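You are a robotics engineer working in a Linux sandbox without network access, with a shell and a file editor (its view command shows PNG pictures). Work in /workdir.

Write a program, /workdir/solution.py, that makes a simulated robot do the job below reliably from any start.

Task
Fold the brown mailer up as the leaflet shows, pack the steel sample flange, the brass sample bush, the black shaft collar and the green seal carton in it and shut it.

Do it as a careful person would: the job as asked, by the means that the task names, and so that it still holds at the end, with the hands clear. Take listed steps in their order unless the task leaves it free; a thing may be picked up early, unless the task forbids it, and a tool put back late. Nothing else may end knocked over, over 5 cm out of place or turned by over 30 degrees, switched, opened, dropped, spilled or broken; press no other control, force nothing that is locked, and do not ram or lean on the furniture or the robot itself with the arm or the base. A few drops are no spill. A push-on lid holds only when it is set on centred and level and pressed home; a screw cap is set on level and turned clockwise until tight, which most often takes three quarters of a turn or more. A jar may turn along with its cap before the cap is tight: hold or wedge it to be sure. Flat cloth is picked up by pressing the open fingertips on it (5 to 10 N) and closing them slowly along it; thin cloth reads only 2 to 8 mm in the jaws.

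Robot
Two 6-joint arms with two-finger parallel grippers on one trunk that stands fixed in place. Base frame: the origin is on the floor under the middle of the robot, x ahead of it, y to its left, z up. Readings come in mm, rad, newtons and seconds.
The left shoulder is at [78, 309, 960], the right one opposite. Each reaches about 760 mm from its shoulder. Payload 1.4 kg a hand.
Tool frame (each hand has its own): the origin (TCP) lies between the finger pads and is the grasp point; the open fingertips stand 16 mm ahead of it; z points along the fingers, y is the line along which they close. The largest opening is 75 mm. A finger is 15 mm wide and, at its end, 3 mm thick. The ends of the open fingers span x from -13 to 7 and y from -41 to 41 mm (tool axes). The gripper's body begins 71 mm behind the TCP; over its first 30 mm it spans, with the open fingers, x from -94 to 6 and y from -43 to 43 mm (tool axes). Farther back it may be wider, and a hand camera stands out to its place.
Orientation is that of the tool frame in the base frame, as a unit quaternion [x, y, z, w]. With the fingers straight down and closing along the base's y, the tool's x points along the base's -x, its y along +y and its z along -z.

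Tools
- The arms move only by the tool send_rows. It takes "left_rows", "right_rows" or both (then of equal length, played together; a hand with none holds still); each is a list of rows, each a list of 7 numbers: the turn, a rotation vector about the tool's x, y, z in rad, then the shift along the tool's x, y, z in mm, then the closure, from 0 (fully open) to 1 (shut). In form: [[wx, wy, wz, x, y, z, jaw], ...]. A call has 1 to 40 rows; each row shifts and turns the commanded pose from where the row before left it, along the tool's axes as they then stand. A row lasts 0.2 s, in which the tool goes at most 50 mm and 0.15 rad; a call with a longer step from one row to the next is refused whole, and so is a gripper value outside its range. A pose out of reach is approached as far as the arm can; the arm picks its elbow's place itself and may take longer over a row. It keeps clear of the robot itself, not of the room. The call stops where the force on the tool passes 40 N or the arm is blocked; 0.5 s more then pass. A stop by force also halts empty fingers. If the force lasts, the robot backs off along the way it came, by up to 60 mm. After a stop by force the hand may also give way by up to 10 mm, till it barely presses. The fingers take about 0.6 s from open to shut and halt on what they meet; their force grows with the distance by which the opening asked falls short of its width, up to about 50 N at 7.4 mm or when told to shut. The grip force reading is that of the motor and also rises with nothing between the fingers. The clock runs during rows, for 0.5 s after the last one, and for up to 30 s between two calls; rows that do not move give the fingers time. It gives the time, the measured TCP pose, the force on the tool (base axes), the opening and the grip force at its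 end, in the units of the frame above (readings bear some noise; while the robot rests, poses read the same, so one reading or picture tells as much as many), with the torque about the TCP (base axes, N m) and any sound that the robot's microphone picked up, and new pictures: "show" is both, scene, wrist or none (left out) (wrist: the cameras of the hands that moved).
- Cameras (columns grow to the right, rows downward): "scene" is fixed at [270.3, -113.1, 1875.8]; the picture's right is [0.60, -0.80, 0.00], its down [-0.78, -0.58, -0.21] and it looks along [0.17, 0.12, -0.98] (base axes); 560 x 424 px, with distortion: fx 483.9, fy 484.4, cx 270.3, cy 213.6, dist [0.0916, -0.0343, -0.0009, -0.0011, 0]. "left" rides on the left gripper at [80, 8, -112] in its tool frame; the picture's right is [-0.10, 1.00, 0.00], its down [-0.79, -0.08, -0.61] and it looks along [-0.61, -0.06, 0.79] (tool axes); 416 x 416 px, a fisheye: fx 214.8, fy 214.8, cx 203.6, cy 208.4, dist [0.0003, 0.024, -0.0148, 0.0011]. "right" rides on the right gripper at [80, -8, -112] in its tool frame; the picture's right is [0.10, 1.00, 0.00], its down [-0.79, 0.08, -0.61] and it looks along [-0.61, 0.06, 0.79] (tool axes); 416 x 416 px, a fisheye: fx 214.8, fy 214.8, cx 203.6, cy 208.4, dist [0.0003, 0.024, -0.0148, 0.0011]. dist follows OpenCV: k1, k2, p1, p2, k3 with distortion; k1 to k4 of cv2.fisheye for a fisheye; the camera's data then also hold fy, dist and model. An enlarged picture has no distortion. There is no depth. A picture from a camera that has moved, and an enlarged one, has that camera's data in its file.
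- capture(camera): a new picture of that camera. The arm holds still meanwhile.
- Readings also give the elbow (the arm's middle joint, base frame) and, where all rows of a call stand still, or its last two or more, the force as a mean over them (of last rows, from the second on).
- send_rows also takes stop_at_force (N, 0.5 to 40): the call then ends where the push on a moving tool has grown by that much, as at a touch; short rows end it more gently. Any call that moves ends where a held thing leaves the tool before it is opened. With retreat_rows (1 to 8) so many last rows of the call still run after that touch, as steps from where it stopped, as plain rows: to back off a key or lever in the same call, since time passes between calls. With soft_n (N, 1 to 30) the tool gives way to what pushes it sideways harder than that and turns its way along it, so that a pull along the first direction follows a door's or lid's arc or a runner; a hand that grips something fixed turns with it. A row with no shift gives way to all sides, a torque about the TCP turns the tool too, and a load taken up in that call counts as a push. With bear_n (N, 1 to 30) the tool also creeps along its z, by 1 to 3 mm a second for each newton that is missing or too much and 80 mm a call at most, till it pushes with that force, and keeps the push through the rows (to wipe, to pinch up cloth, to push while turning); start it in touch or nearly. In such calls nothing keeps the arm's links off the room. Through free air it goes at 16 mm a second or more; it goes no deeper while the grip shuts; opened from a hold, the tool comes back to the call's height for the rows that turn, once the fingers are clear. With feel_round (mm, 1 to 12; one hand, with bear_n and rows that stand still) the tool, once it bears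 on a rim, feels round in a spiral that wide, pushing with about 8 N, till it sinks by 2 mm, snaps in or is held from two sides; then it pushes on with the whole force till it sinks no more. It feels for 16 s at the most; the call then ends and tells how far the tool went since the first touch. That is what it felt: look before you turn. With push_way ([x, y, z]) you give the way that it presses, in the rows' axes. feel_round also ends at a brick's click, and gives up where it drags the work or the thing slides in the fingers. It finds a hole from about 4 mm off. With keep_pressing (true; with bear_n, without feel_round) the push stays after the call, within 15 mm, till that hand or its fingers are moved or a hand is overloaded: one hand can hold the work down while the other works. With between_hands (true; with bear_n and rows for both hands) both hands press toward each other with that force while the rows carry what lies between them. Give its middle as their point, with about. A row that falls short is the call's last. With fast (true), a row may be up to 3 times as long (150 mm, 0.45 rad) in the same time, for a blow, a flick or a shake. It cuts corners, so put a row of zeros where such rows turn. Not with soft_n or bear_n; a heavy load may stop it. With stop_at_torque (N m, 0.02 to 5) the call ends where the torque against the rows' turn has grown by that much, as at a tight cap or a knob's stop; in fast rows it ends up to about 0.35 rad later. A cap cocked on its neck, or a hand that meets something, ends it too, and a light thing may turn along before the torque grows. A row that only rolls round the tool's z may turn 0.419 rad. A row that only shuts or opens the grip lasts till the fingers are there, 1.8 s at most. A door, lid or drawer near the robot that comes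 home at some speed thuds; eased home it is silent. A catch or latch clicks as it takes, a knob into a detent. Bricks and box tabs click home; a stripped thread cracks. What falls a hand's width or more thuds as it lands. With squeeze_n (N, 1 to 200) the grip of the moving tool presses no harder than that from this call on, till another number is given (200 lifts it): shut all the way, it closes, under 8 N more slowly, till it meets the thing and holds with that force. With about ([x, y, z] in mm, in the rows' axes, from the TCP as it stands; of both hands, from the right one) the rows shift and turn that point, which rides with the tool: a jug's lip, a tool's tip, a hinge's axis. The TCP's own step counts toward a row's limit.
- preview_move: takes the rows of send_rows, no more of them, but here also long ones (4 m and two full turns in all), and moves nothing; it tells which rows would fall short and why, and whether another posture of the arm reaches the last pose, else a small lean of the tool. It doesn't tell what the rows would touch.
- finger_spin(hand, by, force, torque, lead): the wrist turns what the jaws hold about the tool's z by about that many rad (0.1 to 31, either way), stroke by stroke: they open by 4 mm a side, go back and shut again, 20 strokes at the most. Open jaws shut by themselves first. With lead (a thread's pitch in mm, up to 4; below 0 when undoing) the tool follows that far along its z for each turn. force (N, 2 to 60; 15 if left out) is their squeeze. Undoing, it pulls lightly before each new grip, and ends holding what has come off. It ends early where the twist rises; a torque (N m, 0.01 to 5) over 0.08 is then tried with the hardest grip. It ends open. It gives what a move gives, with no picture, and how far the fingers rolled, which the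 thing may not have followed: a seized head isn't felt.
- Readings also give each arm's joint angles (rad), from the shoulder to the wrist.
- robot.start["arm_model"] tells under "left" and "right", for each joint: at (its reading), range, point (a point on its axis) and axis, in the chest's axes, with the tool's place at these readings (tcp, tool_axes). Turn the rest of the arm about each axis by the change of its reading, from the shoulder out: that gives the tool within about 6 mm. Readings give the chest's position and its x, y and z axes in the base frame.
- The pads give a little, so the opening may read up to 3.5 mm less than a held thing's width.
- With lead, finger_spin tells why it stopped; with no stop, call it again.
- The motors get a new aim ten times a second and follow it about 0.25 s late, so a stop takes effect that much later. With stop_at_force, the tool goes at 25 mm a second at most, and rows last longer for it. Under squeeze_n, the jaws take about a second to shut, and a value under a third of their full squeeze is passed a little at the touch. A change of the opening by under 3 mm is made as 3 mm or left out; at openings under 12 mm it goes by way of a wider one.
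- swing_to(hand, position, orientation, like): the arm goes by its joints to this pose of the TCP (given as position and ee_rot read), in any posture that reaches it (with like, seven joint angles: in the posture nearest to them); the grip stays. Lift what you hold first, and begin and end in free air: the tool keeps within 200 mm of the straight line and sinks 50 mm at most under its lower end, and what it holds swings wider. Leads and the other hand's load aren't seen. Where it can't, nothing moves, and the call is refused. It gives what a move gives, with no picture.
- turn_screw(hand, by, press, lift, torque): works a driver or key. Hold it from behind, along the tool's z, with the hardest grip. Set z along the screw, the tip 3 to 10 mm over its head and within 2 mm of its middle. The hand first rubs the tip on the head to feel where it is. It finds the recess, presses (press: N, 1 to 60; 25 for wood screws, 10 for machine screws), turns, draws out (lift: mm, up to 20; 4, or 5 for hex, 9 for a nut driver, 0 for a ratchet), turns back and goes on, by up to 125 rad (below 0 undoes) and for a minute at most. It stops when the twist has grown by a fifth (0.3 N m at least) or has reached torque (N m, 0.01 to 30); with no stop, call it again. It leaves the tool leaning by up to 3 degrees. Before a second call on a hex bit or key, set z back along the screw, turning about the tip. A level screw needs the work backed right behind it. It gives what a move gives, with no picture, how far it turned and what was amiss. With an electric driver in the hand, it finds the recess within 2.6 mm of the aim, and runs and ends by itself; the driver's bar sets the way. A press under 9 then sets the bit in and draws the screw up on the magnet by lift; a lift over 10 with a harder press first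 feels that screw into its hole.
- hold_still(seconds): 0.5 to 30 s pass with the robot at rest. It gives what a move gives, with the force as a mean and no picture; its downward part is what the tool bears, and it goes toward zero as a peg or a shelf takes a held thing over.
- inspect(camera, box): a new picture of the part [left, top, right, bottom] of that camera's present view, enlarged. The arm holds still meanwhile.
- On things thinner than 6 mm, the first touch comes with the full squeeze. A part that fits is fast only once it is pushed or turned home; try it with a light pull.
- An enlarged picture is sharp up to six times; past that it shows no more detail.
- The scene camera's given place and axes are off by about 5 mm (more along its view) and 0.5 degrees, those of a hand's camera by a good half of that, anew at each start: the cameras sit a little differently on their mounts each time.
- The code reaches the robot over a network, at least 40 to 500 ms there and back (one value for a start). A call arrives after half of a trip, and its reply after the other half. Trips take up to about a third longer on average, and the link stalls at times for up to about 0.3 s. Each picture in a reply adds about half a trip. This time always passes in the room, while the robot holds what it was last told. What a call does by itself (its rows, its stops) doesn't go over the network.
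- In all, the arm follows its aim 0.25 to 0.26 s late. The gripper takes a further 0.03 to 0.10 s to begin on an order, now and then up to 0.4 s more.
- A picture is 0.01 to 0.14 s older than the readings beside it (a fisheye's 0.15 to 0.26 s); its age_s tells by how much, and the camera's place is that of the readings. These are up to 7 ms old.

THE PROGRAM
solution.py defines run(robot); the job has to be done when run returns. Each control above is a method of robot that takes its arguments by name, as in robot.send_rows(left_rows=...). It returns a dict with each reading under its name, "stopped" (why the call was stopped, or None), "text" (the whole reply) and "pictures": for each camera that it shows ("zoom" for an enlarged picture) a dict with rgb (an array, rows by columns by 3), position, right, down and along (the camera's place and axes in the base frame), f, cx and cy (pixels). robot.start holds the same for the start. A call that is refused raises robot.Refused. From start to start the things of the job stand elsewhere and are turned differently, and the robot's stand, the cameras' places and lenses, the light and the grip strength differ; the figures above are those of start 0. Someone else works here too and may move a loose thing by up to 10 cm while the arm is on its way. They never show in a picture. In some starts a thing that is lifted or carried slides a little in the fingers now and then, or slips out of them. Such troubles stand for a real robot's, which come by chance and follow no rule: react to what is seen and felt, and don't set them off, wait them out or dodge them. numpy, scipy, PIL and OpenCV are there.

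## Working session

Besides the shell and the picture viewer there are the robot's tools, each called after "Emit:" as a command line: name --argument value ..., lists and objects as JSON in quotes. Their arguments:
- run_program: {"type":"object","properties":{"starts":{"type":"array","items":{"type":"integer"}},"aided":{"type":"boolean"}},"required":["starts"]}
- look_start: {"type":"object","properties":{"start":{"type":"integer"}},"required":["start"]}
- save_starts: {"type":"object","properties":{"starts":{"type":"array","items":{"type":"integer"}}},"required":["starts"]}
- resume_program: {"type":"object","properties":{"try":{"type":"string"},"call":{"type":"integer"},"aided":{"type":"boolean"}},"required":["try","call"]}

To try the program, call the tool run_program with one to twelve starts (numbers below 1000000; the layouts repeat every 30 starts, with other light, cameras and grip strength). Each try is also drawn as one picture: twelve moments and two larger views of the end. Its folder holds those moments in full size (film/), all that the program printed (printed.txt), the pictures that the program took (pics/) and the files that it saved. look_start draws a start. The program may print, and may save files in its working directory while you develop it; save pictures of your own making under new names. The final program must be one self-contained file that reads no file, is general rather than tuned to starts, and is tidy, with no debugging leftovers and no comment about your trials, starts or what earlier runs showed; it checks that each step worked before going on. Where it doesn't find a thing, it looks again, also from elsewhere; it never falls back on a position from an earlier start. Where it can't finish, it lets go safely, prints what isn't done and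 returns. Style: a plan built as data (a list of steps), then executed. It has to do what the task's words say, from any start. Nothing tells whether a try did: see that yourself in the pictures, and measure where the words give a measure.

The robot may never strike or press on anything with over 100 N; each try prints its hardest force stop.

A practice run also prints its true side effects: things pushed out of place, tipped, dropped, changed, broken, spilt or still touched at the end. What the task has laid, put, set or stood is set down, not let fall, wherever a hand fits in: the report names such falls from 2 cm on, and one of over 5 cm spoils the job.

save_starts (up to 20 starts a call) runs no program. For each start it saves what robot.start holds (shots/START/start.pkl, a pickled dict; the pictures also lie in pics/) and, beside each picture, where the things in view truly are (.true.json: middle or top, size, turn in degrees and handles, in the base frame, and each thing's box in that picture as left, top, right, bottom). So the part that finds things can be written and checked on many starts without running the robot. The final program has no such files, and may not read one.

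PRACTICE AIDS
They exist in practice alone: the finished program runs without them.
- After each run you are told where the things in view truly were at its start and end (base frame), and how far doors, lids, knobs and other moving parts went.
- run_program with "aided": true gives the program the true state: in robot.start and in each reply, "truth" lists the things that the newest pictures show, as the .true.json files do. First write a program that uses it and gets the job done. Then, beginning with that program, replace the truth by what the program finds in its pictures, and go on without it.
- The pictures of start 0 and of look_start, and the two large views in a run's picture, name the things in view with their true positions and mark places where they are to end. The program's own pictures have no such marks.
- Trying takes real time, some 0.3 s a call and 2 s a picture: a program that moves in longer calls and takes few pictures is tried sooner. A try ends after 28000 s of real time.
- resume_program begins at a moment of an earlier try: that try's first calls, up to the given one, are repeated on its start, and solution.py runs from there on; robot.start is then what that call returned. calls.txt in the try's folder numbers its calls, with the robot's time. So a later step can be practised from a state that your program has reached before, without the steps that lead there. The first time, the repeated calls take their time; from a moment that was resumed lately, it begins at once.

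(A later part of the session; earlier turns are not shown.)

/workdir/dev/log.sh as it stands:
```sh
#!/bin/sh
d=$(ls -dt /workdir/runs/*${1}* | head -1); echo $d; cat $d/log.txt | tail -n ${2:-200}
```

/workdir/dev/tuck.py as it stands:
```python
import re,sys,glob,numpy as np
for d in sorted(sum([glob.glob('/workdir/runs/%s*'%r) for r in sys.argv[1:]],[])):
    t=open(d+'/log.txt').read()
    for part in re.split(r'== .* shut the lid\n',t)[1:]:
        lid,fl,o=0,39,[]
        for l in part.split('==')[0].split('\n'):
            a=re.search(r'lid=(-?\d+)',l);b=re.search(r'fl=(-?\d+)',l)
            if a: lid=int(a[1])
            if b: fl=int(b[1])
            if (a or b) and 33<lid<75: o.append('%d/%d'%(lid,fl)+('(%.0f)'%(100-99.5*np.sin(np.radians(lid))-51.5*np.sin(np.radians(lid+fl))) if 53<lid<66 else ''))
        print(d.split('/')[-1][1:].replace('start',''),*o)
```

```bash
cd /workdir && sh dev/log.sh 064 150 | cut -c1-200 && python3 dev/tuck.py 063
```

```text
/workdir/runs/064_start7
resumed at 1078.8 1079.5 step 23
== c543 t1080 23 shut the lid
c544 lfe=89 li=100 lt=80 lo=90 fw=89 lbe=90 rfe=89 ro=90 rt=82 bw=89 ri=97 rbe=89 rw=94 lw=94 fl=39 @395,2,-93,0
   look c547 err -2,-1,-0.2 lid 0(1) fl 38(39)
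c551 lid=20 fl=49
c552 R -1,-46,135 e-1,6,2 F-3,1,2 lid=35 fl=66
   look c554 err -3,-2,-0.5 lid 36(35) fl 67(66)
c555 L -4,47,110 e-0,-2,2 F-1,-6,-0
c556 L -3,34,94 e1,1,-2 F1,3,-0
c557 R 2,-52,116 e2,2,-2 F1,-4,4 L -4,23,94 e-0,1,0 F0,5,1 lid=43 fl=71
c558 R 2,-50,106 e2,3,0 F0,-4,3 L -5,18,90 e-1,-1,-2 F0,4,3 lid=49 fl=75
c559 R -0,-48,99 e-0,4,4 F1,-4,4 L -5,8,81 e-1,-9,-9 F0,4,3 lid=64 fl=50
c560 R -6,-28,107 e-6,21,17 F0,-0,2 L -10,-10,79 e-6,-26,-10 F1,2,2 lid=68 fl=40 @379,7,-93,0
TROUBLE Trouble('the card does not give way as it should')
== c560 t1107 23 stand clear
c561 R -5,-27,107 e1,1,0 F0,-2,-0 op22
c563 L -5,-3,83 e4,7,4 F-0,3,1 op22 lid=63 @375,7,-92,0
c564 L -59,9,142 e-1,-1,-0 F1,2,-1 op22 lid=40
c565 L -58,9,142 e-1,-1,-0 F0,0,-1 op22
   look c568 err -0,-0,0.4 lid 39(40) fl 41(40)
== c568 t1118 23 shut the lid
   look c572 err -1,-0,0.4 lid 39(40) fl 41(40)
c573 L -150,29,149 e-0,-1,-1 F0,-2,0
c576 R 0,-51,133 e0,2,0 F-1,0,1 lid=45 fl=43
c577 R 2,-43,124 e2,9,2 F0,-1,2 lid=50
   look c579 err -2,-2,0.3 lid 51(50) fl 46(45)
c580 L -4,42,107 e-0,-2,-0 F-1,-1,0
c581 L -3,30,93 e1,0,-1 F-0,2,-0
c582 R 3,-30,121 e3,19,6 F0,-1,2 L -4,19,89 e-0,-9,-4 F-0,2,-0 lid=53
c583 R -3,-17,123 e-3,30,16 F1,-1,1 L -7,6,83 e-3,-20,-9 F1,2,2 lid=61 fl=40 @368,9,-91,0
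TROUBLE Trouble('the card does not give way as it should')
== c583 t1141 23 stand clear
c584 R -2,-16,122 e0,1,-0 F2,-1,0 op22
c586 L -4,12,87 e3,6,4 F0,3,-0 op22 lid=57 @364,9,-91,0
c587 L -57,24,147 e-2,-2,-0 F-2,-3,-1 op22 lid=40
c588 L -57,24,147 e-1,-2,0 F-0,0,-1 op22
   look c591 err -1,-1,-0.2 lid 39(40) fl 40(40)
== c591 t1151 23 shut the lid
   look c595 err -1,-1,-0.1 lid 39(40) fl 41(40)
c596 L -151,29,149 e-1,-1,-1 F1,-0,0
c599 R 1,-51,133 e1,2,0 F-0,1,2 lid=45 fl=43
c600 R 2,-43,123 e2,8,1 F1,-1,2 lid=50
   look c602 err -2,-1,-0.2 lid 51(50) fl 46(46)
c603 L -5,44,108 e-1,-1,0 F-2,-4,0
c604 L -4,29,93 e0,-0,-1 F1,4,-1
c605 R 3,-32,121 e3,16,6 F-0,-1,3 L -5,19,90 e-1,-9,-3 F0,3,0 lid=54 @366,10,-91,0
c606 R -2,-17,122 e-2,29,16 F-1,0,1 L -7,11,86 e-3,-16,-6 F2,6,1 lid=58 fl=40 @363,10,-91,0
TROUBLE Trouble('the card does not give way as it should')
== c606 t1176 23 stand clear
c607 R -3,-17,122 e-0,1,-1 F1,-1,0 op22
c609 L -4,16,87 e3,6,1 F-0,2,-0 op22 lid=55 @358,9,-90,0
c610 L -57,30,148 e-2,1,-2 F1,1,-1 op22 lid=40
c611 L -57,30,148 e-2,1,-2 F0,1,0 op22
   look c614 err -0,-1,-0.2 lid 39(40) fl 41(40)
== c614 t1186 23 shut the lid
   look c618 err -0,-1,-0.2 lid 39(40) fl 41(40)
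c622 R 2,-51,131 e2,2,-2 F0,0,2 lid=46 fl=42
c623 R 1,-42,123 e1,9,0 F-1,0,1 lid=52
   look c625 err -2,-2,-0.3 lid 52(52) fl 45(45)
c626 L -4,42,107 e-0,-3,-1 F-1,-3,-0
c627 L -5,30,93 e-1,1,-1 F1,4,-0
c628 R 4,-30,121 e4,18,5 F2,-1,2 L -8,19,88 e-4,-8,-4 F1,4,1 lid=54
c629 R -3,-18,123 e-3,28,17 F1,1,1 L -11,7,84 e-7,-20,-8 F-0,2,1 lid=59 @352,11,-88,0
TROUBLE Trouble('the card does not give way as it should')
== c629 t1209 enough
63_10
63_10 34/72 40/82 40/94 46/103 50/108 50/110 56/110(5) 62/110(5) 68/107
63_12 37/65 45/74 45/89 52/99 55/99(-4) 55/105(1) 61/105(1) 65/109(4) 69/109
63_13 36/69 44/78 44/90 49/101 54/101(-2) 54/104(0) 61/107(2) 66/107 70/104
63_15 34/69 40/79 43/96 48/104 52/106 54/106(2) 58/110(5) 60/110(5) 66/110 74/102
63_16 35/67 42/82 44/94 50/99 53/105 60/108(3) 64/110(5) 68/110 73/102
63_17 34/69 41/81 41/95 49/102 53/106 53/110 61/110(5) 66/105 72/105
63_18 36/69 44/78 48/89 52/99 55/105(1) 55/109(4) 61/109(4) 64/112(7) 69/112
63_3 35/68 44/80 44/94 50/100 53/106 53/109 55/109(4) 60/109(4) 64/112(7) 68/112 71/103
63_4 40/84 40/98 48/102 48/107 54/107(3) 58/107(2) 63/107(2) 68/107
63_7 35/66 43/73 46/82 52/86 56/86(-14) 56/93(-9) 56/97(-6) 59/97(-6) 59/99(-5) 72/57 51/44
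63_7 55/53(-30)
63_7 54/57(-29) 65/57(-34)
63_7 55/39(-33)
63_8 38/84 38/102 46/106 49/106 52/108 57/108(3) 63/108(3) 68/108 72/103
63_9 34/69 42/78 42/92 48/103 50/108 53/108 60/108(3) 63/108(3) 70/108 70/103
```

```bash
cd /workdir && awk '/== .* fold the flap/{p=1} p' runs/063_start9/log.txt | cut -c1-200
```

```text
== c518 t1098 22 fold the flap
c519 L -49,-49,34 e4,4,1 F1,-0,1 op24
c520 L -88,-53,111 e1,2,1 F-1,-0,-1 op24
c521 L -88,-54,132 e0,2,2 F0,0,-2 op24
   look c524 err -1,-2,-0.7 lid -1(-1)
c528 bw=88 lid=-5 fl=78
c529 lid=0 fl=39
   look c535 err -0,-1,-0.6 lid 0(0) fl 38(39)
== c535 t1130 23 shut the lid
   look c539 err -1,-1,-0.5 lid 0(0) fl 38(39)
c540 L -150,30,150 e-0,-0,-0 F0,-2,0 fl=30
c542 lid=19 fl=50
c543 R -0,-40,135 e-0,4,3 F-1,1,3 bw=91 lid=34 fl=69
c544 L -4,50,109 e-0,1,1 F-1,-3,0
c545 L -3,34,96 e1,1,-0 F-0,3,0
c546 R 1,-45,118 e1,1,-0 F-0,-3,5 L -4,27,92 e-0,-2,-1 F0,4,2 lid=42 fl=78
c547 R 0,-42,108 e0,4,2 F1,-5,2 L -5,24,90 e-1,-3,-1 F-3,4,3 fl=92
c548 R -0,-39,98 e-0,5,3 F0,-5,3 L -5,21,88 e-1,-3,-1 F1,7,4 lid=48 fl=103
c549 R -0,-38,94 e-0,4,4 F-0,-3,1 L -5,20,87 e-1,-4,-2 F2,6,5 lid=50 fl=108
c550 R -1,-39,89 e-1,2,2 F2,-4,2 L -5,19,86 e-1,-4,-3 F0,5,3
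c551 R -1,-39,89 e-1,3,4 F0,-4,2 L -5,19,86 e-1,-3,-2 F1,6,5 lid=53
c552 R -1,-41,81 e-1,2,2 F0,-2,1 L -5,17,81 e-1,-4,-4 F1,5,5 lid=60
c553 R -1,-43,75 e-1,2,2 F2,-2,0 L -6,15,79 e-2,-4,-5 F0,4,4 lid=63
c554 R -1,-45,67 e-1,2,3 F0,-3,1 L -5,13,75 e-1,-3,-6 F2,6,5 lid=70
c555 L -5,13,74 e-1,-2,-4 F1,3,4 R -0,-57,74 e1,-0,1 F-1,2,-1 fl=103
c556 R 88,-66,138 e-1,-1,0 F-1,-0,-1
c557 L -7,12,59 e-3,1,-4 F-1,1,19 lid=91 fl=88
c558 L -2,12,106 e2,-1,1 F-0,-1,-1
c559 R 88,-65,139 e-1,-0,1 F-1,-0,-1 L -1,12,133 e3,-0,3 F-0,1,-1
   look c562 err -1,-1,-0.2 lid 85(91) fl 84(88) rt 88(81)
== c562 t1178 end
```

```bash
cd /workdir && cat src/b_vision.py | sed -n 1,215p
```

```text
# ---------------------------------------------------------------- seeing

def project(cam, points):
    d = vec(points) - cam['position']
    x, y, z = d @ cam['right'], d @ cam['down'], d @ cam['along']
    if cam.get('model') == 'fisheye':
        r = np.hypot(x, y) + 1e-9
        t = np.minimum(np.arctan2(r, z), 1.6)
        gain = t * np.polyval([*cam['dist'][::-1], 1], t * t) / r
        x, y = x * gain, y * gain
    else:
        x, y = x / np.maximum(z, 1), y / np.maximum(z, 1)
        if cam.get('model') == 'radial':
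            k1, k2, p1, p2, _ = cam['dist']
            r2 = np.minimum(x * x + y * y, 2)
            gain = 1 + k1 * r2 + k2 * r2 * r2
            x, y = x * gain + 2 * p1 * x * y + p2 * (r2 + 2 * x * x), y * gain + p1 * (r2 + 2 * y * y) + 2 * p2 * x * y
    return np.stack([x * cam['f'] + cam['cx'], y * cam.get('fy', cam['f']) + cam['cy']], -1)


def moved_camera(cam, shift, R):
    turned = {k: R @ cam[k] for k in ('right', 'down', 'along', 'axes') if k in cam}
    return {**cam, **turned, 'position': cam['position'] + shift}


def blurred(picture):
    return cv2.GaussianBlur(picture['rgb'].astype(np.float32), (0, 0), .7) + 6


def colour_gains(picture):
    """Gains that undo a camera's colour cast, from a picture that shows both the card and the far bluer table."""
    rgb = blurred(picture)
    bright = rgb[rgb.max(2) > 110]
    warmth = np.log(bright[:, 0] / bright[:, 2])
    level = max(np.arange(-.1, .8, .02), key=lambda w: np.mean(abs(warmth - w) < .06) * np.mean(abs(warmth - w + .79) < .08))
    card = bright[abs(warmth - level) < .06]
    return np.exp((.11, 0, -.31)) / np.median(card / card[:, [1]], 0) if len(card) else np.ones(3)


def with_colours(picture, gains=None):
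    """The picture, rid of its colour cast, with maps of what is card (+1) and what is table (-1)."""
    gains = colour_gains(picture) if gains is None else gains
    rgb = blurred(picture) * gains.astype(np.float32)
    warmth = np.log(rgb[..., 0] / rgb[..., 2])
    card = (warmth > .2) & (rgb[..., 0] > 45)
    table = (warmth < -.3) & (rgb[..., 2] > 60) | (warmth < .02) & (rgb[..., 2] > 115)
    cam = {k: vec(v) if k in ('position', 'right', 'down', 'along') else v for k, v in picture.items()}
    return {**cam, 'gains': gains, 'smooth': rgb, 'red less blue': rgb[..., 0] - rgb[..., 2],
            'sign': card.astype(np.float32) - table}


def edge_samples(outline):
    """A ring of points round a panel, and points with tangents along its plain edges."""
    ring, points, tangents = [], [], []
    for a, b in zip(outline, np.roll(outline, -1, 0)):
        n = max(1, int(norm(b - a) / 5))
        ring += [a + (b - a) * t for t in np.arange(5) / 5]
        points += [a + (b - a) * (i + .5) / n for i in range(n)]
        tangents += [unit(b - a)] * n
    ring, points, tangents = [np.c_[x, np.zeros(len(x))] for x in (ring, points, tangents)]
    u, v = np.abs(points[:, 0]), points[:, 1]
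    notch, tab = (u < 14) & (v < -108), (u > 212) & (np.abs(v) < 13)
    return ring, points[~notch & ~tab], tangents[~notch & ~tab]


EDGES = {name: edge_samples(panel.outline) for name, panel in PANELS.items()}


def card_mask(cam, box, folds, scale=1):
    """The pixels that the mailer covers."""
    mask = np.zeros(np.multiply(cam['rgb'].shape[:2], scale), np.uint8)
    for name, (R, t) in folded(folds).items():
        faces = [project(cam, box.point((EDGES[name][0] + z * Z) @ R.T + t)) for z in (0, 3)]
        a, b = [np.round(((np.clip(f, -3000, 3000) + .5) * scale - .5) * 8).astype(np.int32) for f in faces]
        for polygon in (a, b, *np.stack([a, np.roll(a, 1, 0), np.roll(b, 1, 0), b], 1)):
            cv2.fillPoly(mask, [polygon], 1, shift=3)
    return mask


def agreement(cam, box, folds):
    """Brown less blue pixels under the mailer: greatest where the model is right."""
    return float(cam['sign'][card_mask(cam, box, folds) > 0].sum())


def silhouette(cam, box, folds):
    """Panel, point of the blank, pixel and outward normal along the mailer's outline in the picture."""
    mask, rows = card_mask(cam, box, folds, 3), []
    for name, (R, t) in folded(folds).items():
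        for z in (0, 3):
            points = EDGES[name][1] + z * Z
            pixel = project(cam, box.point(points @ R.T + t))
            along = project(cam, box.point((points + EDGES[name][2]) @ R.T + t)) - pixel
            normal = along[:, ::-1] * (1, -1) / (np.linalg.norm(along, axis=1, keepdims=True) + 1e-9)
            rows += [(np.full(len(points), name, 'U16'), points, pixel, s * normal) for s in (1, -1)]
    names, points, pixel, normal = [np.concatenate(x) for x in zip(*rows)]

    def covered(d):
        return map_coordinates(mask, ((pixel + normal * d + .5) * 3 - .5).T[::-1], order=0, cval=2)
    keep = (covered(.7) == 0) & (covered(3) == 0) & (covered(-.7) == 1)
    return names[keep], points[keep], pixel[keep], normal[keep]


def find_edges(cam, pixel, normal, reach):
    """How far along each normal the nearest step from card to table lies; infinite where there is none."""
    t = np.arange(-reach - 3, reach + 3.1, .5)
    where = (pixel[:, None] + normal[:, None] * t[:, None]).transpose(2, 0, 1)[::-1]
    sign, level = [map_coordinates(cam[k], where, order=1) for k in ('sign', 'red less blue')]
    middle = (level[:, :-11] + level[:, 11:]) / 2
    a, b = level[:, 5:-6] - middle, level[:, 6:-5] - middle
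    step = (sign[:, :-11] > .5) & (sign[:, 11:] < -.5) & (a > 0) & (b <= 0)
    s = np.where(step, t[5:-6] + .5 * a / np.maximum(a - b, 1e-6), np.inf)
    return s[np.arange(len(s)), np.abs(s).argmin(1)]


Fit = namedtuple('Fit', 'cams box folds change cover edges')


def fit_outline(cams, box, folds, box_spread, fold_spread, cam_spread, reaches):
    """Adjusts the mailer's place, its creases and the cameras, each within its spread, to the outline seen."""
    names = list(fold_spread)
    first = 3 + len(names)
    loads = [1 + cam.get('load', 0) / 8 for cam in cams]
    spread = np.r_[box_spread[0], box_spread, list(fold_spread.values()), np.outer(loads, np.repeat(cam_spread, 3)).ravel()]
    x = np.zeros(len(spread))

    def model(x):
        views = [moved_camera(c, e[:3], turn_by(np.radians(e[3:]))) for c, e in zip(cams, x[first:].reshape(-1, 6))]
        bent = {n: folds.get(n, 0) + d for n, d in zip(names, x[3:])}
        return views, Frame(box.o[:2] + x[:2], box.yaw + x[2]), {**folds, **bent}

    def misses(x):
        views, place, bent = model(x)
        placed, out = folded(bent), []
        for cam, (groups, points, goal, normal) in zip(views, seen):
            where = np.zeros_like(points)
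            for name, group in groups.items():
                where[group] = points[group] @ placed[name][0].T + placed[name][1]
            out.append(((project(cam, place.point(where)) - goal) * normal).sum(1))
        return np.concatenate(out)

    for reach in reaches:
        views, place, bent = model(x)
        seen = []
        for cam in views:
            panel, points, pixel, normal = silhouette(cam, place, bent)
            s = find_edges(cam, pixel, normal, reach)
            ok = np.isfinite(s)
            seen.append(({n: panel[ok] == n for n in set(panel[ok])}, points[ok],
                         pixel[ok] + normal[ok] * s[ok, None], normal[ok]))
        miss = misses(x)
        slope = np.stack([(misses(x + .05 * e) - miss) / .05 for e in np.eye(len(x))], 1)
        d = np.zeros(len(x))
        for _ in range(6):
            weight = .25 / ((reach / 5) ** 2 + (miss + slope @ d) ** 2)
            info = slope.T @ (slope * weight[:, None]) + np.diag(spread ** -2.)
            d = -np.linalg.solve(info, slope.T @ (weight * miss) + x / spread ** 2)
        x += d
    return Fit(*model(x), x, np.linalg.inv(info), int((np.abs(misses(x)) < 1).sum()))


def fit_mailer(cams, box, folds, doubtful, slip):
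    """Fits the mailer's place and creases, first searching widely for the angles of the doubtful ones."""
    spread = {name: 12 if name in doubtful else 4 for name in folds}
    fit = fit_outline(cams, box, folds, (slip, slip / 3), spread, (1, .2), (slip + 6, slip, 5))
    box, folds = fit.box, fit.folds
    for name in doubtful:
        angles = folds[name] + np.arange(-100, 61, 10)
        folds[name] = max(angles[angles > -15], key=lambda a: sum(
            agreement(cam, box, {**folds, name: a}) for cam in fit.cams) - 2 * abs(a - folds[name]))
    return fit_outline(cams, box, folds, (5, 2), spread, (1, .2), (9, 5, 3, 3))


def aimed_at_blank(cam, box):
    """The camera turned so that the flat blank falls roughly where the picture has it."""
    mask = card_mask(cam, box, {}).astype(np.float32)
    pattern = 2 * mask - cv2.dilate(mask, np.ones((15, 15)))
    score = cv2.matchTemplate(np.pad(cam['sign'], 45), pattern, cv2.TM_CCORR)
    dx, dy = np.subtract(cv2.minMaxLoc(score)[3], 45) / cam['f']
    return moved_camera(cam, 0, turn_by(cam['right'] * dy - cam['down'] * dx))


def find_blank(cams):
    """Searches the whole table for the flat blank."""
    cell = 4
    xs, ys = np.meshgrid(np.arange(-40, 920, cell), np.arange(-560, 560, cell))
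    ground = np.stack([xs, ys, np.full(xs.shape, TABLE + 3)], -1)
    plan = sum(cv2.remap(c['sign'], project(c, ground).astype(np.float32), None, cv2.INTER_LINEAR) for c in cams)
    best = (-np.inf,)
    for yaw in range(-180, 180, 4):
        mask = np.zeros((141, 141), np.float32)
        for panel in PANELS.values():
            cv2.fillPoly(mask, [np.round(panel.outline @ rot(Z, yaw)[:2, :2].T / cell + 70).astype(np.int32)], 1)
        score = cv2.matchTemplate(plan, 2 * mask - cv2.dilate(mask, np.ones((11, 11))), cv2.TM_CCORR)
        _, top, _, (i, j) = cv2.minMaxLoc(score)
        best = max(best, (top, xs[j + 70, i + 70], ys[j + 70, i + 70], yaw))
    return Frame(best[1:3], best[3])


def better_place(cams, box, folds):
    """A place within 14 cm where the mailer, so folded, would cover clearly more brown and less blue; or None."""
    points = np.vstack([(.85 * EDGES[name][0][::2] + .15 * EDGES[name][0].mean(0)) @ R.T + t
                        for name, (R, t) in folded(folds).items()])
    shifts = vec([(x, y, 0) for x in range(-140, 141, 10) for y in range(-140, 141, 10)])
    options = []
    for turn in range(-32, 33, 8):
        where = Frame(box.o, box.yaw + turn).point(points) + shifts[:, None]
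        score = np.mean([cv2.remap(c['sign'], project(c, where).astype(np.float32), None, cv2.INTER_NEAREST)
                         for c in cams], (0, 2))
        options += [Frame(box.o + shifts[i], box.yaw + turn) for i in score.argsort()[-4:]]
    covered = [sum(agreement(cam, place, folds) for cam in cams) for place in options + [box]]
    return options[int(np.argmax(covered[:-1]))] if max(covered) > 1.1 * covered[-1] + 100 else None


def ring(radius, z):
```

```bash
cd /workdir && cat src/e_fold.py
```

```text
# ---------------------------------------------------------------- front and back wall

def hook_edge(job, s, edge, inward, R, push):
    """Sets a fingertip on the table behind an edge of the blank and leans it on that edge."""
    at, p = finger(R, -inward, 75), edge - inward * 7
    job.swing({s: Aim(p + Z * 70, R, 75, at=at)})
    job.go({s: Aim(p + Z * 14, at=at)})
    job.go({s: [Aim(p, at=at), Aim(force=-Z * 2, at=at)]}, 8)
    p = job.arm[s].place() + inward * 10
    aims = [Aim(p, force=inward * f - Z * (3 - i / 2), at=at) for i, f in enumerate(np.linspace(3, push, 4)[1:])]
    job.go({s: aims, -s: job.brace(-s, inward * push / 2)}, 3, hold=1)
    return at, job.arm[s].place() - edge


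def wall_push(job, name, u, height, angle):
    """A point on the outside of the front or back wall at that angle, and the way to push there."""
    side = 1 if name == 'back' else -1
    p, R = on_panel(name, (u, side * (51.5 + height), -2.5), {name: angle})
    return job.box.point(p), job.box.way(R[:, 2])


def bend_wall(job, s, name, u, rest, leans):
    """Pushes a wall from the angle at which it rests far past upright, so that it springs back to upright."""
    path = []
    for a in np.linspace(rest, 142, 12):
        p, way = wall_push(job, name, u, 43, a)
        R = job.box.hand(11, s * np.interp(a, (95, 155), leans), 180)
        path.append((Aim(p, R), way, crease_moment(180, a) / 45 * np.clip((a - rest + 8) / (13 + .7 * rest), 0, 1)))
    job.sweep(s, path, 4, brace=.5)


def ease_wall(job, s, name):
    """Follows a bent wall as it springs back, and leaves it."""
    u, v, z = job.box.local(job.arm[s].place())
    height, aims = np.hypot(-s * v - 51.5, z), []
    for a in (130, 110, 90, 65):
        p, way = wall_push(job, name, u, height, a)
        aims.append(Aim(p, force=way * max(a - 80, 0) / 14))
    job.go({s: aims + [Aim(job.box.point(u, -s * 185, 85))]}, 15)


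def lift_front(job, u):
    """Hooks the front wall's edge and lifts it. Tells whether the finger stayed with the wall."""
    box, aims = job.box, []
    at, off = hook_edge(job, 1, box.point(u, -109, 0), box.way(Y), box.hand(5, 10, 180), 11)
    for a in np.arange(8, 65, 8):
        p, R = on_panel('front', vec(u, -109, 0) + off @ box.R, {'front': a})
        way = box.way(R[:, 2]) * crease_moment(180, a) / 43
        aims.append(Aim(box.point(p) + .3 * way, force=box.way(R[:, 1]) * 11 + way, at=at))
    job.go({1: aims, -1: [job.brace(-1, aim.force / 2) for aim in aims]}, 8)
    p = job.arm[1].place()
    job.go({1: [Aim(p, at=at), Aim(p + box.way(0, -45, 10), at=at)], -1: job.brace(-1, Z)})
    _, v, z = box.local(p)
    reached = np.degrees(np.arctan2(z, -51.5 - v))
    if reached < 108:
        job.folds['front'] = .6 * (reached - 13)
    return reached < 108


def fold_front(job):
    """The left hand holds the blank; the right lifts the front wall, bends it over and stays on it."""
    box, u = job.box, 25
    spot = box.point(u, 32, 3)
    job.swing({-1: Aim(spot + Z * 80, box.hand(10, -38, 180), 0)})
    job.go({-1: Aim(spot + Z * 11)})
    job.arm[-1].steady = -Z * 18
    job.go({-1: [Aim(spot), job.brace(-1, Z)]}, 8)
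    if job.folds.get('front', 0) < 15:
        any(lift_front(job, u) for _ in range(3))
    job.swing({1: Aim(box.point(u, -150, 60), box.hand(11, 55, 180), 0)})
    job.go({1: Aim(box.point(u, -128, 12))})
    job.go({1: [Aim(box.point(u, -118, 4)), Aim(box.point(u, -103, 4))]}, 8)
    bend_wall(job, 1, 'front', u, np.clip(job.folds.get('front', 0) - 6, 18, 45), (55, 45))
    p = job.arm[-1].place()
    job.arm[1].steady = job.box.way(0, 4.5, -15)
    job.go({1: Aim(job.arm[1].place(), force=job.arm[1].steady), -1: [Aim(p), Aim(p + Z * 50)]})
    job.go({-1: Aim(job.box.point(10, 200, 90))})
    job.look({'front': 142, 'right front ear': -15, 'left front ear': -15})
    job.need('front', 125)


def lift_lid(job, u):
    """Hooks the flap's edge and lifts it, which leaves the lid standing a little off the table."""
    box = job.box
    at, off = hook_edge(job, -1, box.point(u, 260.5, 0), -box.way(Y), box.hand(5, -10, 180), 6.5)
    path = []
    for a in np.linspace(0, 26, 9)[1:]:
        k = min(1, a / 15)
        p = on_panel('flap', (u, 260.5, 0), {'back': a, 'lid': 14 * k, 'flap': 6 * k})[0]
        way = unit(vec(u, 51.5, 1.5) - p)
        path.append((Aim(box.point(p) + off, force=box.way(way) * 6.5, at=at), box.way(np.cross(way, X)), 1.2 * k))
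    job.sweep(-1, path, 4, brace=.5, settle=0)
    p = job.arm[-1].place()
    job.go({-1: [Aim(p, at=at), Aim(p + box.way(0, 70, 10), at=at)]}, 20)
    job.go({-1: Aim(box.point(u, 300, 70), box.hand(11, -55, 180), 0)})
    job.look({'back': 3, 'lid': 12, 'flap': 0})


def fold_back(job):
    """The left hand gets under the lid by its flap, raises the back wall with it and bends that over too."""
    u, tries = 10, 0
    while on_panel('flap', (0, 260, 0), job.folds)[0][2] < 18:
        if tries == 3:
            raise Trouble('the lid does not come off the table')
        lift_lid(job, u)
        tries += 1
    box = job.box
    job.go({-1: Aim(box.point(u, 300, 70), box.hand(11, -55, 180), 0)})

    def round_crease(a, radius):
        return box.point(u, 51.5 + radius * cosd(a), 1.5 + radius * sind(a))
    job.go({-1: [Aim(box.point(u, 285, 12)), Aim(round_crease(3, 174))]}, 20)
    job.sweep(-1, [(Aim(round_crease(a, 176)), box.way(0, -sind(a), cosd(a)), crease_moment(180, .72 * a) / 176)
                   for a in np.arange(14, 113, 14)], 4, 25, brace=.5, settle=0)
    job.go({-1: [Aim(round_crease(a, 180)) for a in (95, 75, 55, 35)]
            + [Aim(round_crease(22, 190)), Aim(box.point(u, 130, 26))]}, 25)
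    bend_wall(job, -1, 'back', u, 40, (55, 40))
    job.go({-1: Aim(wall_push(job, 'back', u, 43, 149)[0], force=box.way(0, -6, -16))}, hold=2)
    job.hands.wait(15)
    ease_wall(job, -1, 'back')
    ease_wall(job, 1, 'front')
    job.swing({s: view(s, y=-s * 40) for s in SIDE})
    job.folds.update({name: -8 for name in PANELS if 'ear' in name})
    job.look({'front': 85, 'back': 80, 'lid': 0}, 25)
    job.need('front', 80)
    job.need('back', 65)


# ---------------------------------------------------------------- holding the mailer

def astride(box, name, point, folds, lean, back=0., **aim):
    """A hand with a finger on either face of an upright panel, leaning outward, drawn back by so much."""
    s, up = np.sign(point)
    p, R = on_panel(name, (*point, 1.5), folds)
    R = box.R @ R @ axes((-s * sind(lean), -up * cosd(lean), 0), (s, 0, 0))
    return Aim(box.point(p) - R[:, 2] * back, R, at=TCP, **aim)


def front_grip(box, s, lean, back=0., **aim):
    return astride(box, 'front', (s * 53, -85.5), {'front': 88}, lean, back, **aim)


def pinch(job, s, what, thickness=(.8, 6)):
    job.go({s: Aim(opening=0, at=job.arm[s].aim.at)}, hold=2, squeeze_n=200)
    if not thickness[0] < job.arm[s].opening < thickness[1]:
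        raise Trouble('the %s is not in the fingers' % what)
    job.holds[s] = what


def hold_front(job, s, lean=28):
    """Holds the mailer down by its front wall with this hand."""
    if job.holds[s] != 'front wall' or job.arm[s].opening < .8:
        job.free_hands()
        job.look({'front': job.folds['front']})
        job.swing({s: front_grip(Frame(job.box.o, job.box.yaw, TABLE + 35), s, lean, 50, opening=30)})
        job.go({s: front_grip(job.box, s, lean, 50)})
        job.go({s: front_grip(job.box, s, lean)}, 15)
        pinch(job, s, 'front wall')
    job.go({s: front_grip(job.box, s, lean, force=-Z * 14)})
    job.look({'front': 88})


def turn_mailer(job, lean=16):
    """Takes the mailer by its front wall and turns that toward the robot."""
    if job.holds[-1] != 'front wall':
        job.swing({1: aside(1)})
        job.go({-1: [Aim(job.box.point(-145, 170, 150), job.box.hand(10, -20, 110), 30), Aim(job.box.point(-145, 0, 150)),
                     Aim(job.box.point(-110, -55, 130), job.box.hand(15, -10, 130))]})
        job.go({-1: [front_grip(place, -1, lean, 50) for place in (Frame(job.box.o, job.box.yaw, TABLE + 30), job.box)]})
        job.go({-1: front_grip(job.box, -1, lean)}, 15)
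        pinch(job, -1, 'front wall')
    for _ in range(3):
        box = job.box
        shift, turn = WORK_PLACE.o - box.o, wrap(WORK_PLACE.yaw - box.yaw)
        if norm(shift) < 10 and abs(turn) < 4:
            return
        way = [Frame(box.o + shift * t, box.yaw + turn * t, TABLE + 2 * (t < 1)) for t in np.linspace(0, 1, 10)[1:]]
        job.go({-1: [front_grip(place, -1, lean) for place in way]}, hold=2)
        job.swing({1: view(1)})
        job.box = WORK_PLACE
        job.look(slip=20)
    raise Trouble('the mailer does not follow the hand')


# ---------------------------------------------------------------- ears and side walls

def fold_ear(job, s, wall):
    """Pushes an ear round with the shut fingers, far past square. The back wall sways meanwhile; the hand passes its wing."""
    box, name, side = job.box, '%s %s ear' % (SIDE[s], wall), 1 if wall == 'back' else -1

    def hand(a):
        if wall == 'front':
            return box.hand(-s * 50, 0, 90 - s * 90)
        inward, backward, camera = [np.interp(a, (15, 30, 45, 60, 75, 90, 110, 130, 155), x) for x in (
            (60, 60, 60, 60, 57, 52, 45, 35, 25), (0, 10, 28, 42, 48, 52, 55, 56, 54), (0, 4, 12, 20, 30, 35, 25, 10, 5))]
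        return box.hand(-s * inward, backward, 270 - s * camera)

    def spot(a, off=0.):
        out, up = (np.interp(a, (50, 100), (33, 29)), np.interp(a, (60, 100, 150), (17, 20, 16))) if wall == 'back' else (
            29, np.interp(a, (90, 148), (22, 16)))
        back = np.interp(a, (0, 15, 40, 80, 116, 153), (84, 94, 94, 88, 76, 64))
        p, R = on_panel(name, (s * (90 + out), side * (51.5 + up), -3.5 - off), {'front': 88, 'back': back, name: a})
        return box.point(p), box.way(R[:, 2])
    p = spot(-12, 15)[0]
    if wall == 'back':
        job.swing({s: Aim(box.point(s * 190, 0, 140), hand(0), 0)}, hold=0)
    job.swing({s: Aim(p + box.way(s * 55, 4 * side, 50), hand(0), 0)})
    job.go({s: [Aim(p + box.way(s * 30, 4 * side, 5)), Aim(p)]}, 20)
    job.sweep(s, [(Aim(spot(a)[0], hand(a)), spot(a)[1], .8 * crease_moment(52, a) / 30) for a in np.linspace(-6, 160, 12)], 3)
    job.hands.wait(4)
    job.go({s: [Aim(spot(a)[0], hand(a + 15), force=spot(a)[1] * (a - 80) / 45) for a in (130, 110)]
            + [Aim(spot(88, 6)[0], hand(100)), Aim(spot(88, 30)[0] + box.way(0, -side * 12, 22))]}, 15)
    job.folds[name] = 82


def is_raised(job, s):
    return job.folds.get(SIDE[s] + ' outer', 0) > 30


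def fold_ears(job, s):
    if is_raised(job, s):
        return
    hold_front(job, -s)
    for wall in ('back', 'front'):
        fold_ear(job, s, wall)
    job.stand_back(s)
    job.look({'back': 66})


def roll_point(job, s, outer, top, inner, along, v=0., off=-3.5):
    """A point outside the inner wall with the side folded so; the way to push there, and the way along the wall."""
    side = SIDE[s]
    folds = {side + ' outer': outer, side + ' top': top, side + ' inner': inner}
    p, R = on_panel(side + ' inner', (s * (158.1 + along), v, off), folds)
    return job.box.point(p), job.box.way(R[:, 2]), job.box.way(s * R[:, 0])


def raise_side(job, s):
    """The holding hand tips the mailer; the other gets under this side and pushes it up."""
    if is_raised(job, s):
        return
    hold_front(job, -s, 14)
    box, side, held, v = job.box, SIDE[s], job.arm[-s].aim, -15
    tip, pivot = box.R @ rot(Y, -s * 9) @ box.R.T, box.point(-s * 93, 0, 0)
    job.swing({s: Aim(box.point(s * 250, v, 60), box.hand(-s * 54, 0, 270), 0)})
    job.go({-s: Aim(pivot + tip @ (held.p - pivot), tip @ held.R, at=TCP), s: Aim(box.point(s * 240, v, 16))})
    job.go({s: [Aim(box.point(s * 225, v, 9)), Aim(box.point(s * 194, v, 9))]}, 15)
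    job.go({-s: [Aim(held.p, held.R, at=TCP), held]})
    path = []
    for outer in np.linspace(12, 90, 8):
        p, way, _ = roll_point(job, s, outer, min(outer / 2, 12), 5, 35, v)
        path.append((Aim(p), way, crease_moment(105, outer) / 100))
    job.sweep(s, path, 4, 18)
    job.go({s: [Aim(roll_point(job, s, outer, 8, 2, 35, v)[0]) for outer in (70, 50, 30)]
            + [Aim(box.point(s * 235, v, 70))]}, 20)
    job.stand_back(s)
    job.folds.update({side + ' top': 4, side + ' inner': 0, side + ' front ear': 84, side + ' back ear': 80})
    job.look({side + ' outer': 45, 'back': job.folds['back']})
    job.need(side + ' outer', 32)


def wing_grip(box, s, back, lid, off=0., **aim):
    R = box.hand(-s * 50, -min(15 - off / 6, 90 - back - lid), 90 - s * 90)
    p, inward = on_panel('lid', (s * 70, 166, 1.5), {'back': back, 'lid': lid})[0], box.way(-s * 42, 0, 0)
    return Aim(box.point(p) - R[:, 2] * off, R, at=inward @ R, **aim)


def hold_wing(job, s):
    """Takes the lid by a wing, and by that holds the back wall upright and the mailer down."""
    if job.holds[s] != 'wing':
        job.free_hands()
        job.look({'back': job.folds['back']})
        box, back, lid = job.box, job.folds['back'], job.folds['lid']
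        job.swing({s: wing_grip(box, s, back, lid, 70, opening=50)})
        job.go({s: wing_grip(box, s, back, lid)}, 20)
        pinch(job, s, 'wing')
        job.go({s: [wing_grip(box, s, a, b, force=box.way(0, -f, -n))
                    for a, b, f, n in ((back, lid, 0, 8), ((back + 91) / 2, -3, 1, 10), (91, -7, 2, 13))]}, 10, hold=2)
    job.look({'back': 89, 'lid': 0})
    job.need('back', 82)


def roll_hand(job, s, lean):
    return job.box.hand(-s * lean, 27, 270)


def lock_tab(job, s, p):
    """Draws the inner wall down, by rocking the fingers and by sliding them ever harder, till its tab clicks home."""
    arm = job.arm[s]
    job.go({s: Aim(arm.place(), opening=0)}, hold=2, squeeze_n=200)
    job.go({s: Aim(arm.aim.p, roll_hand(job, s, -8), force=-Z * 10)}, hold=2)
    for squeeze in (9, 15, 21, 27):
        if 'click' in job.hands.heard:
            break
        if arm.place()[2] < p[2] - 4:
            job.go({s: Aim(arm.place(), opening=14)}, hold=2, squeeze_n=200)
            job.go({s: Aim(vec(*arm.aim.p[:2], p[2] + 3))}, 8)
        job.go({s: Aim(arm.place(), roll_hand(job, s, -2), 0)}, hold=4, squeeze_n=squeeze)
        job.go({s: Aim(arm.aim.p - Z * 9, force=-Z * (squeeze + 3))}, hold=3)
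    job.go({s: Aim(arm.place(), roll_hand(job, s, 0), force=-Z * 12)}, hold=2, squeeze_n=200)
    if 'click' not in job.hands.heard:
        raise Trouble('the tab has not clicked')
    job.locked.add(s)


def roll_side(job, s):
    """Rolls the inner wall over the ears with one finger, pinches it to the outer wall and locks it."""
    side, arm, v = SIDE[s], job.arm[s], -16
    if s in job.locked:
        return
    if job.holds[-s] != 'side wall':
        hold_wing(job, -s)
        job.look({side + ' outer': job.folds[side + ' outer']})
        job.need(side + ' outer', 22)
    box, inward, job.hands.heard = job.box, job.box.way(-s, 0, 0), ''

    def lean_on(which, p, lean, opening, force=(0, 0, 0)):
        R = roll_hand(job, s, lean)
        return Aim(p, R, opening, force, finger(R, which * inward, opening))
    job.swing({s: lean_on(1, box.point(s * 225, v, 125), 40, 75)})
    job.go({s: [lean_on(1, box.point(s * 205, v, 70), 40, 75), lean_on(1, box.point(s * 175, v, 62), 40, 75)]})
    path = []
    for outer, top, inner, opening, lean in ((48, 4, 0, 75, 40), (64, 6, 2, 75, 28), (80, 9, 4, 75, 20), (90, 20, 6, 75, 20),
                                             (90, 35, 9, 75, 24), (90, 48, 12, 75, 28), (90, 60, 24, 75, 32),
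                                             (90, 68, 36, 70, 35), (90, 72, 43, 66, 36), (90, 75, 48, 62, 36)):
        p, way, along = roll_point(job, s, outer, top, inner, 32, v, -2)
        push = crease_moment(97, top) / 48
        path.append((lean_on(1, p, lean, opening, along * push * .6 * (inner > 20)), way, push))
    job.sweep(s, path, 2, settle=0)
    job.go({s: lean_on(1, arm.aim.p, 36, 45, arm.aim.force)})
    p = arm.place(finger(arm.aim.R, -inward, 45))
    job.go({s: [lean_on(-1, p, 29, 38, -Z * 2), lean_on(-1, p, 20, 32, -Z * 2)]})
    p = box.point(s * 89.8, v + 3, 20)
    for _ in range(3):
        job.go({s: Aim(p + inward * 9, roll_hand(job, s, -2), 28)}, 6)
        job.go({s: [Aim(p + inward * 6, roll_hand(job, s, 0), 22), Aim(p + inward * 3, roll_hand(job, s, 5), 16),
                    Aim(p, roll_hand(job, s, 9), 8)]}, 3, hold=2, squeeze_n=200)
        if arm.opening < 12:
            break
    job.go({s: Aim(p, roll_hand(job, s, 2))})
    lock_tab(job, s, p)
    job.holds[s] = 'side wall'
    job.folds.update({side + ' outer': 90, side + ' top': 82, side + ' inner': 98, side + ' front ear': 90,
                      side + ' back ear': 90, 'front': 88, 'back': 89})
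    job.let_go(-s)
    job.stand_back(-s)
    job.look()
```

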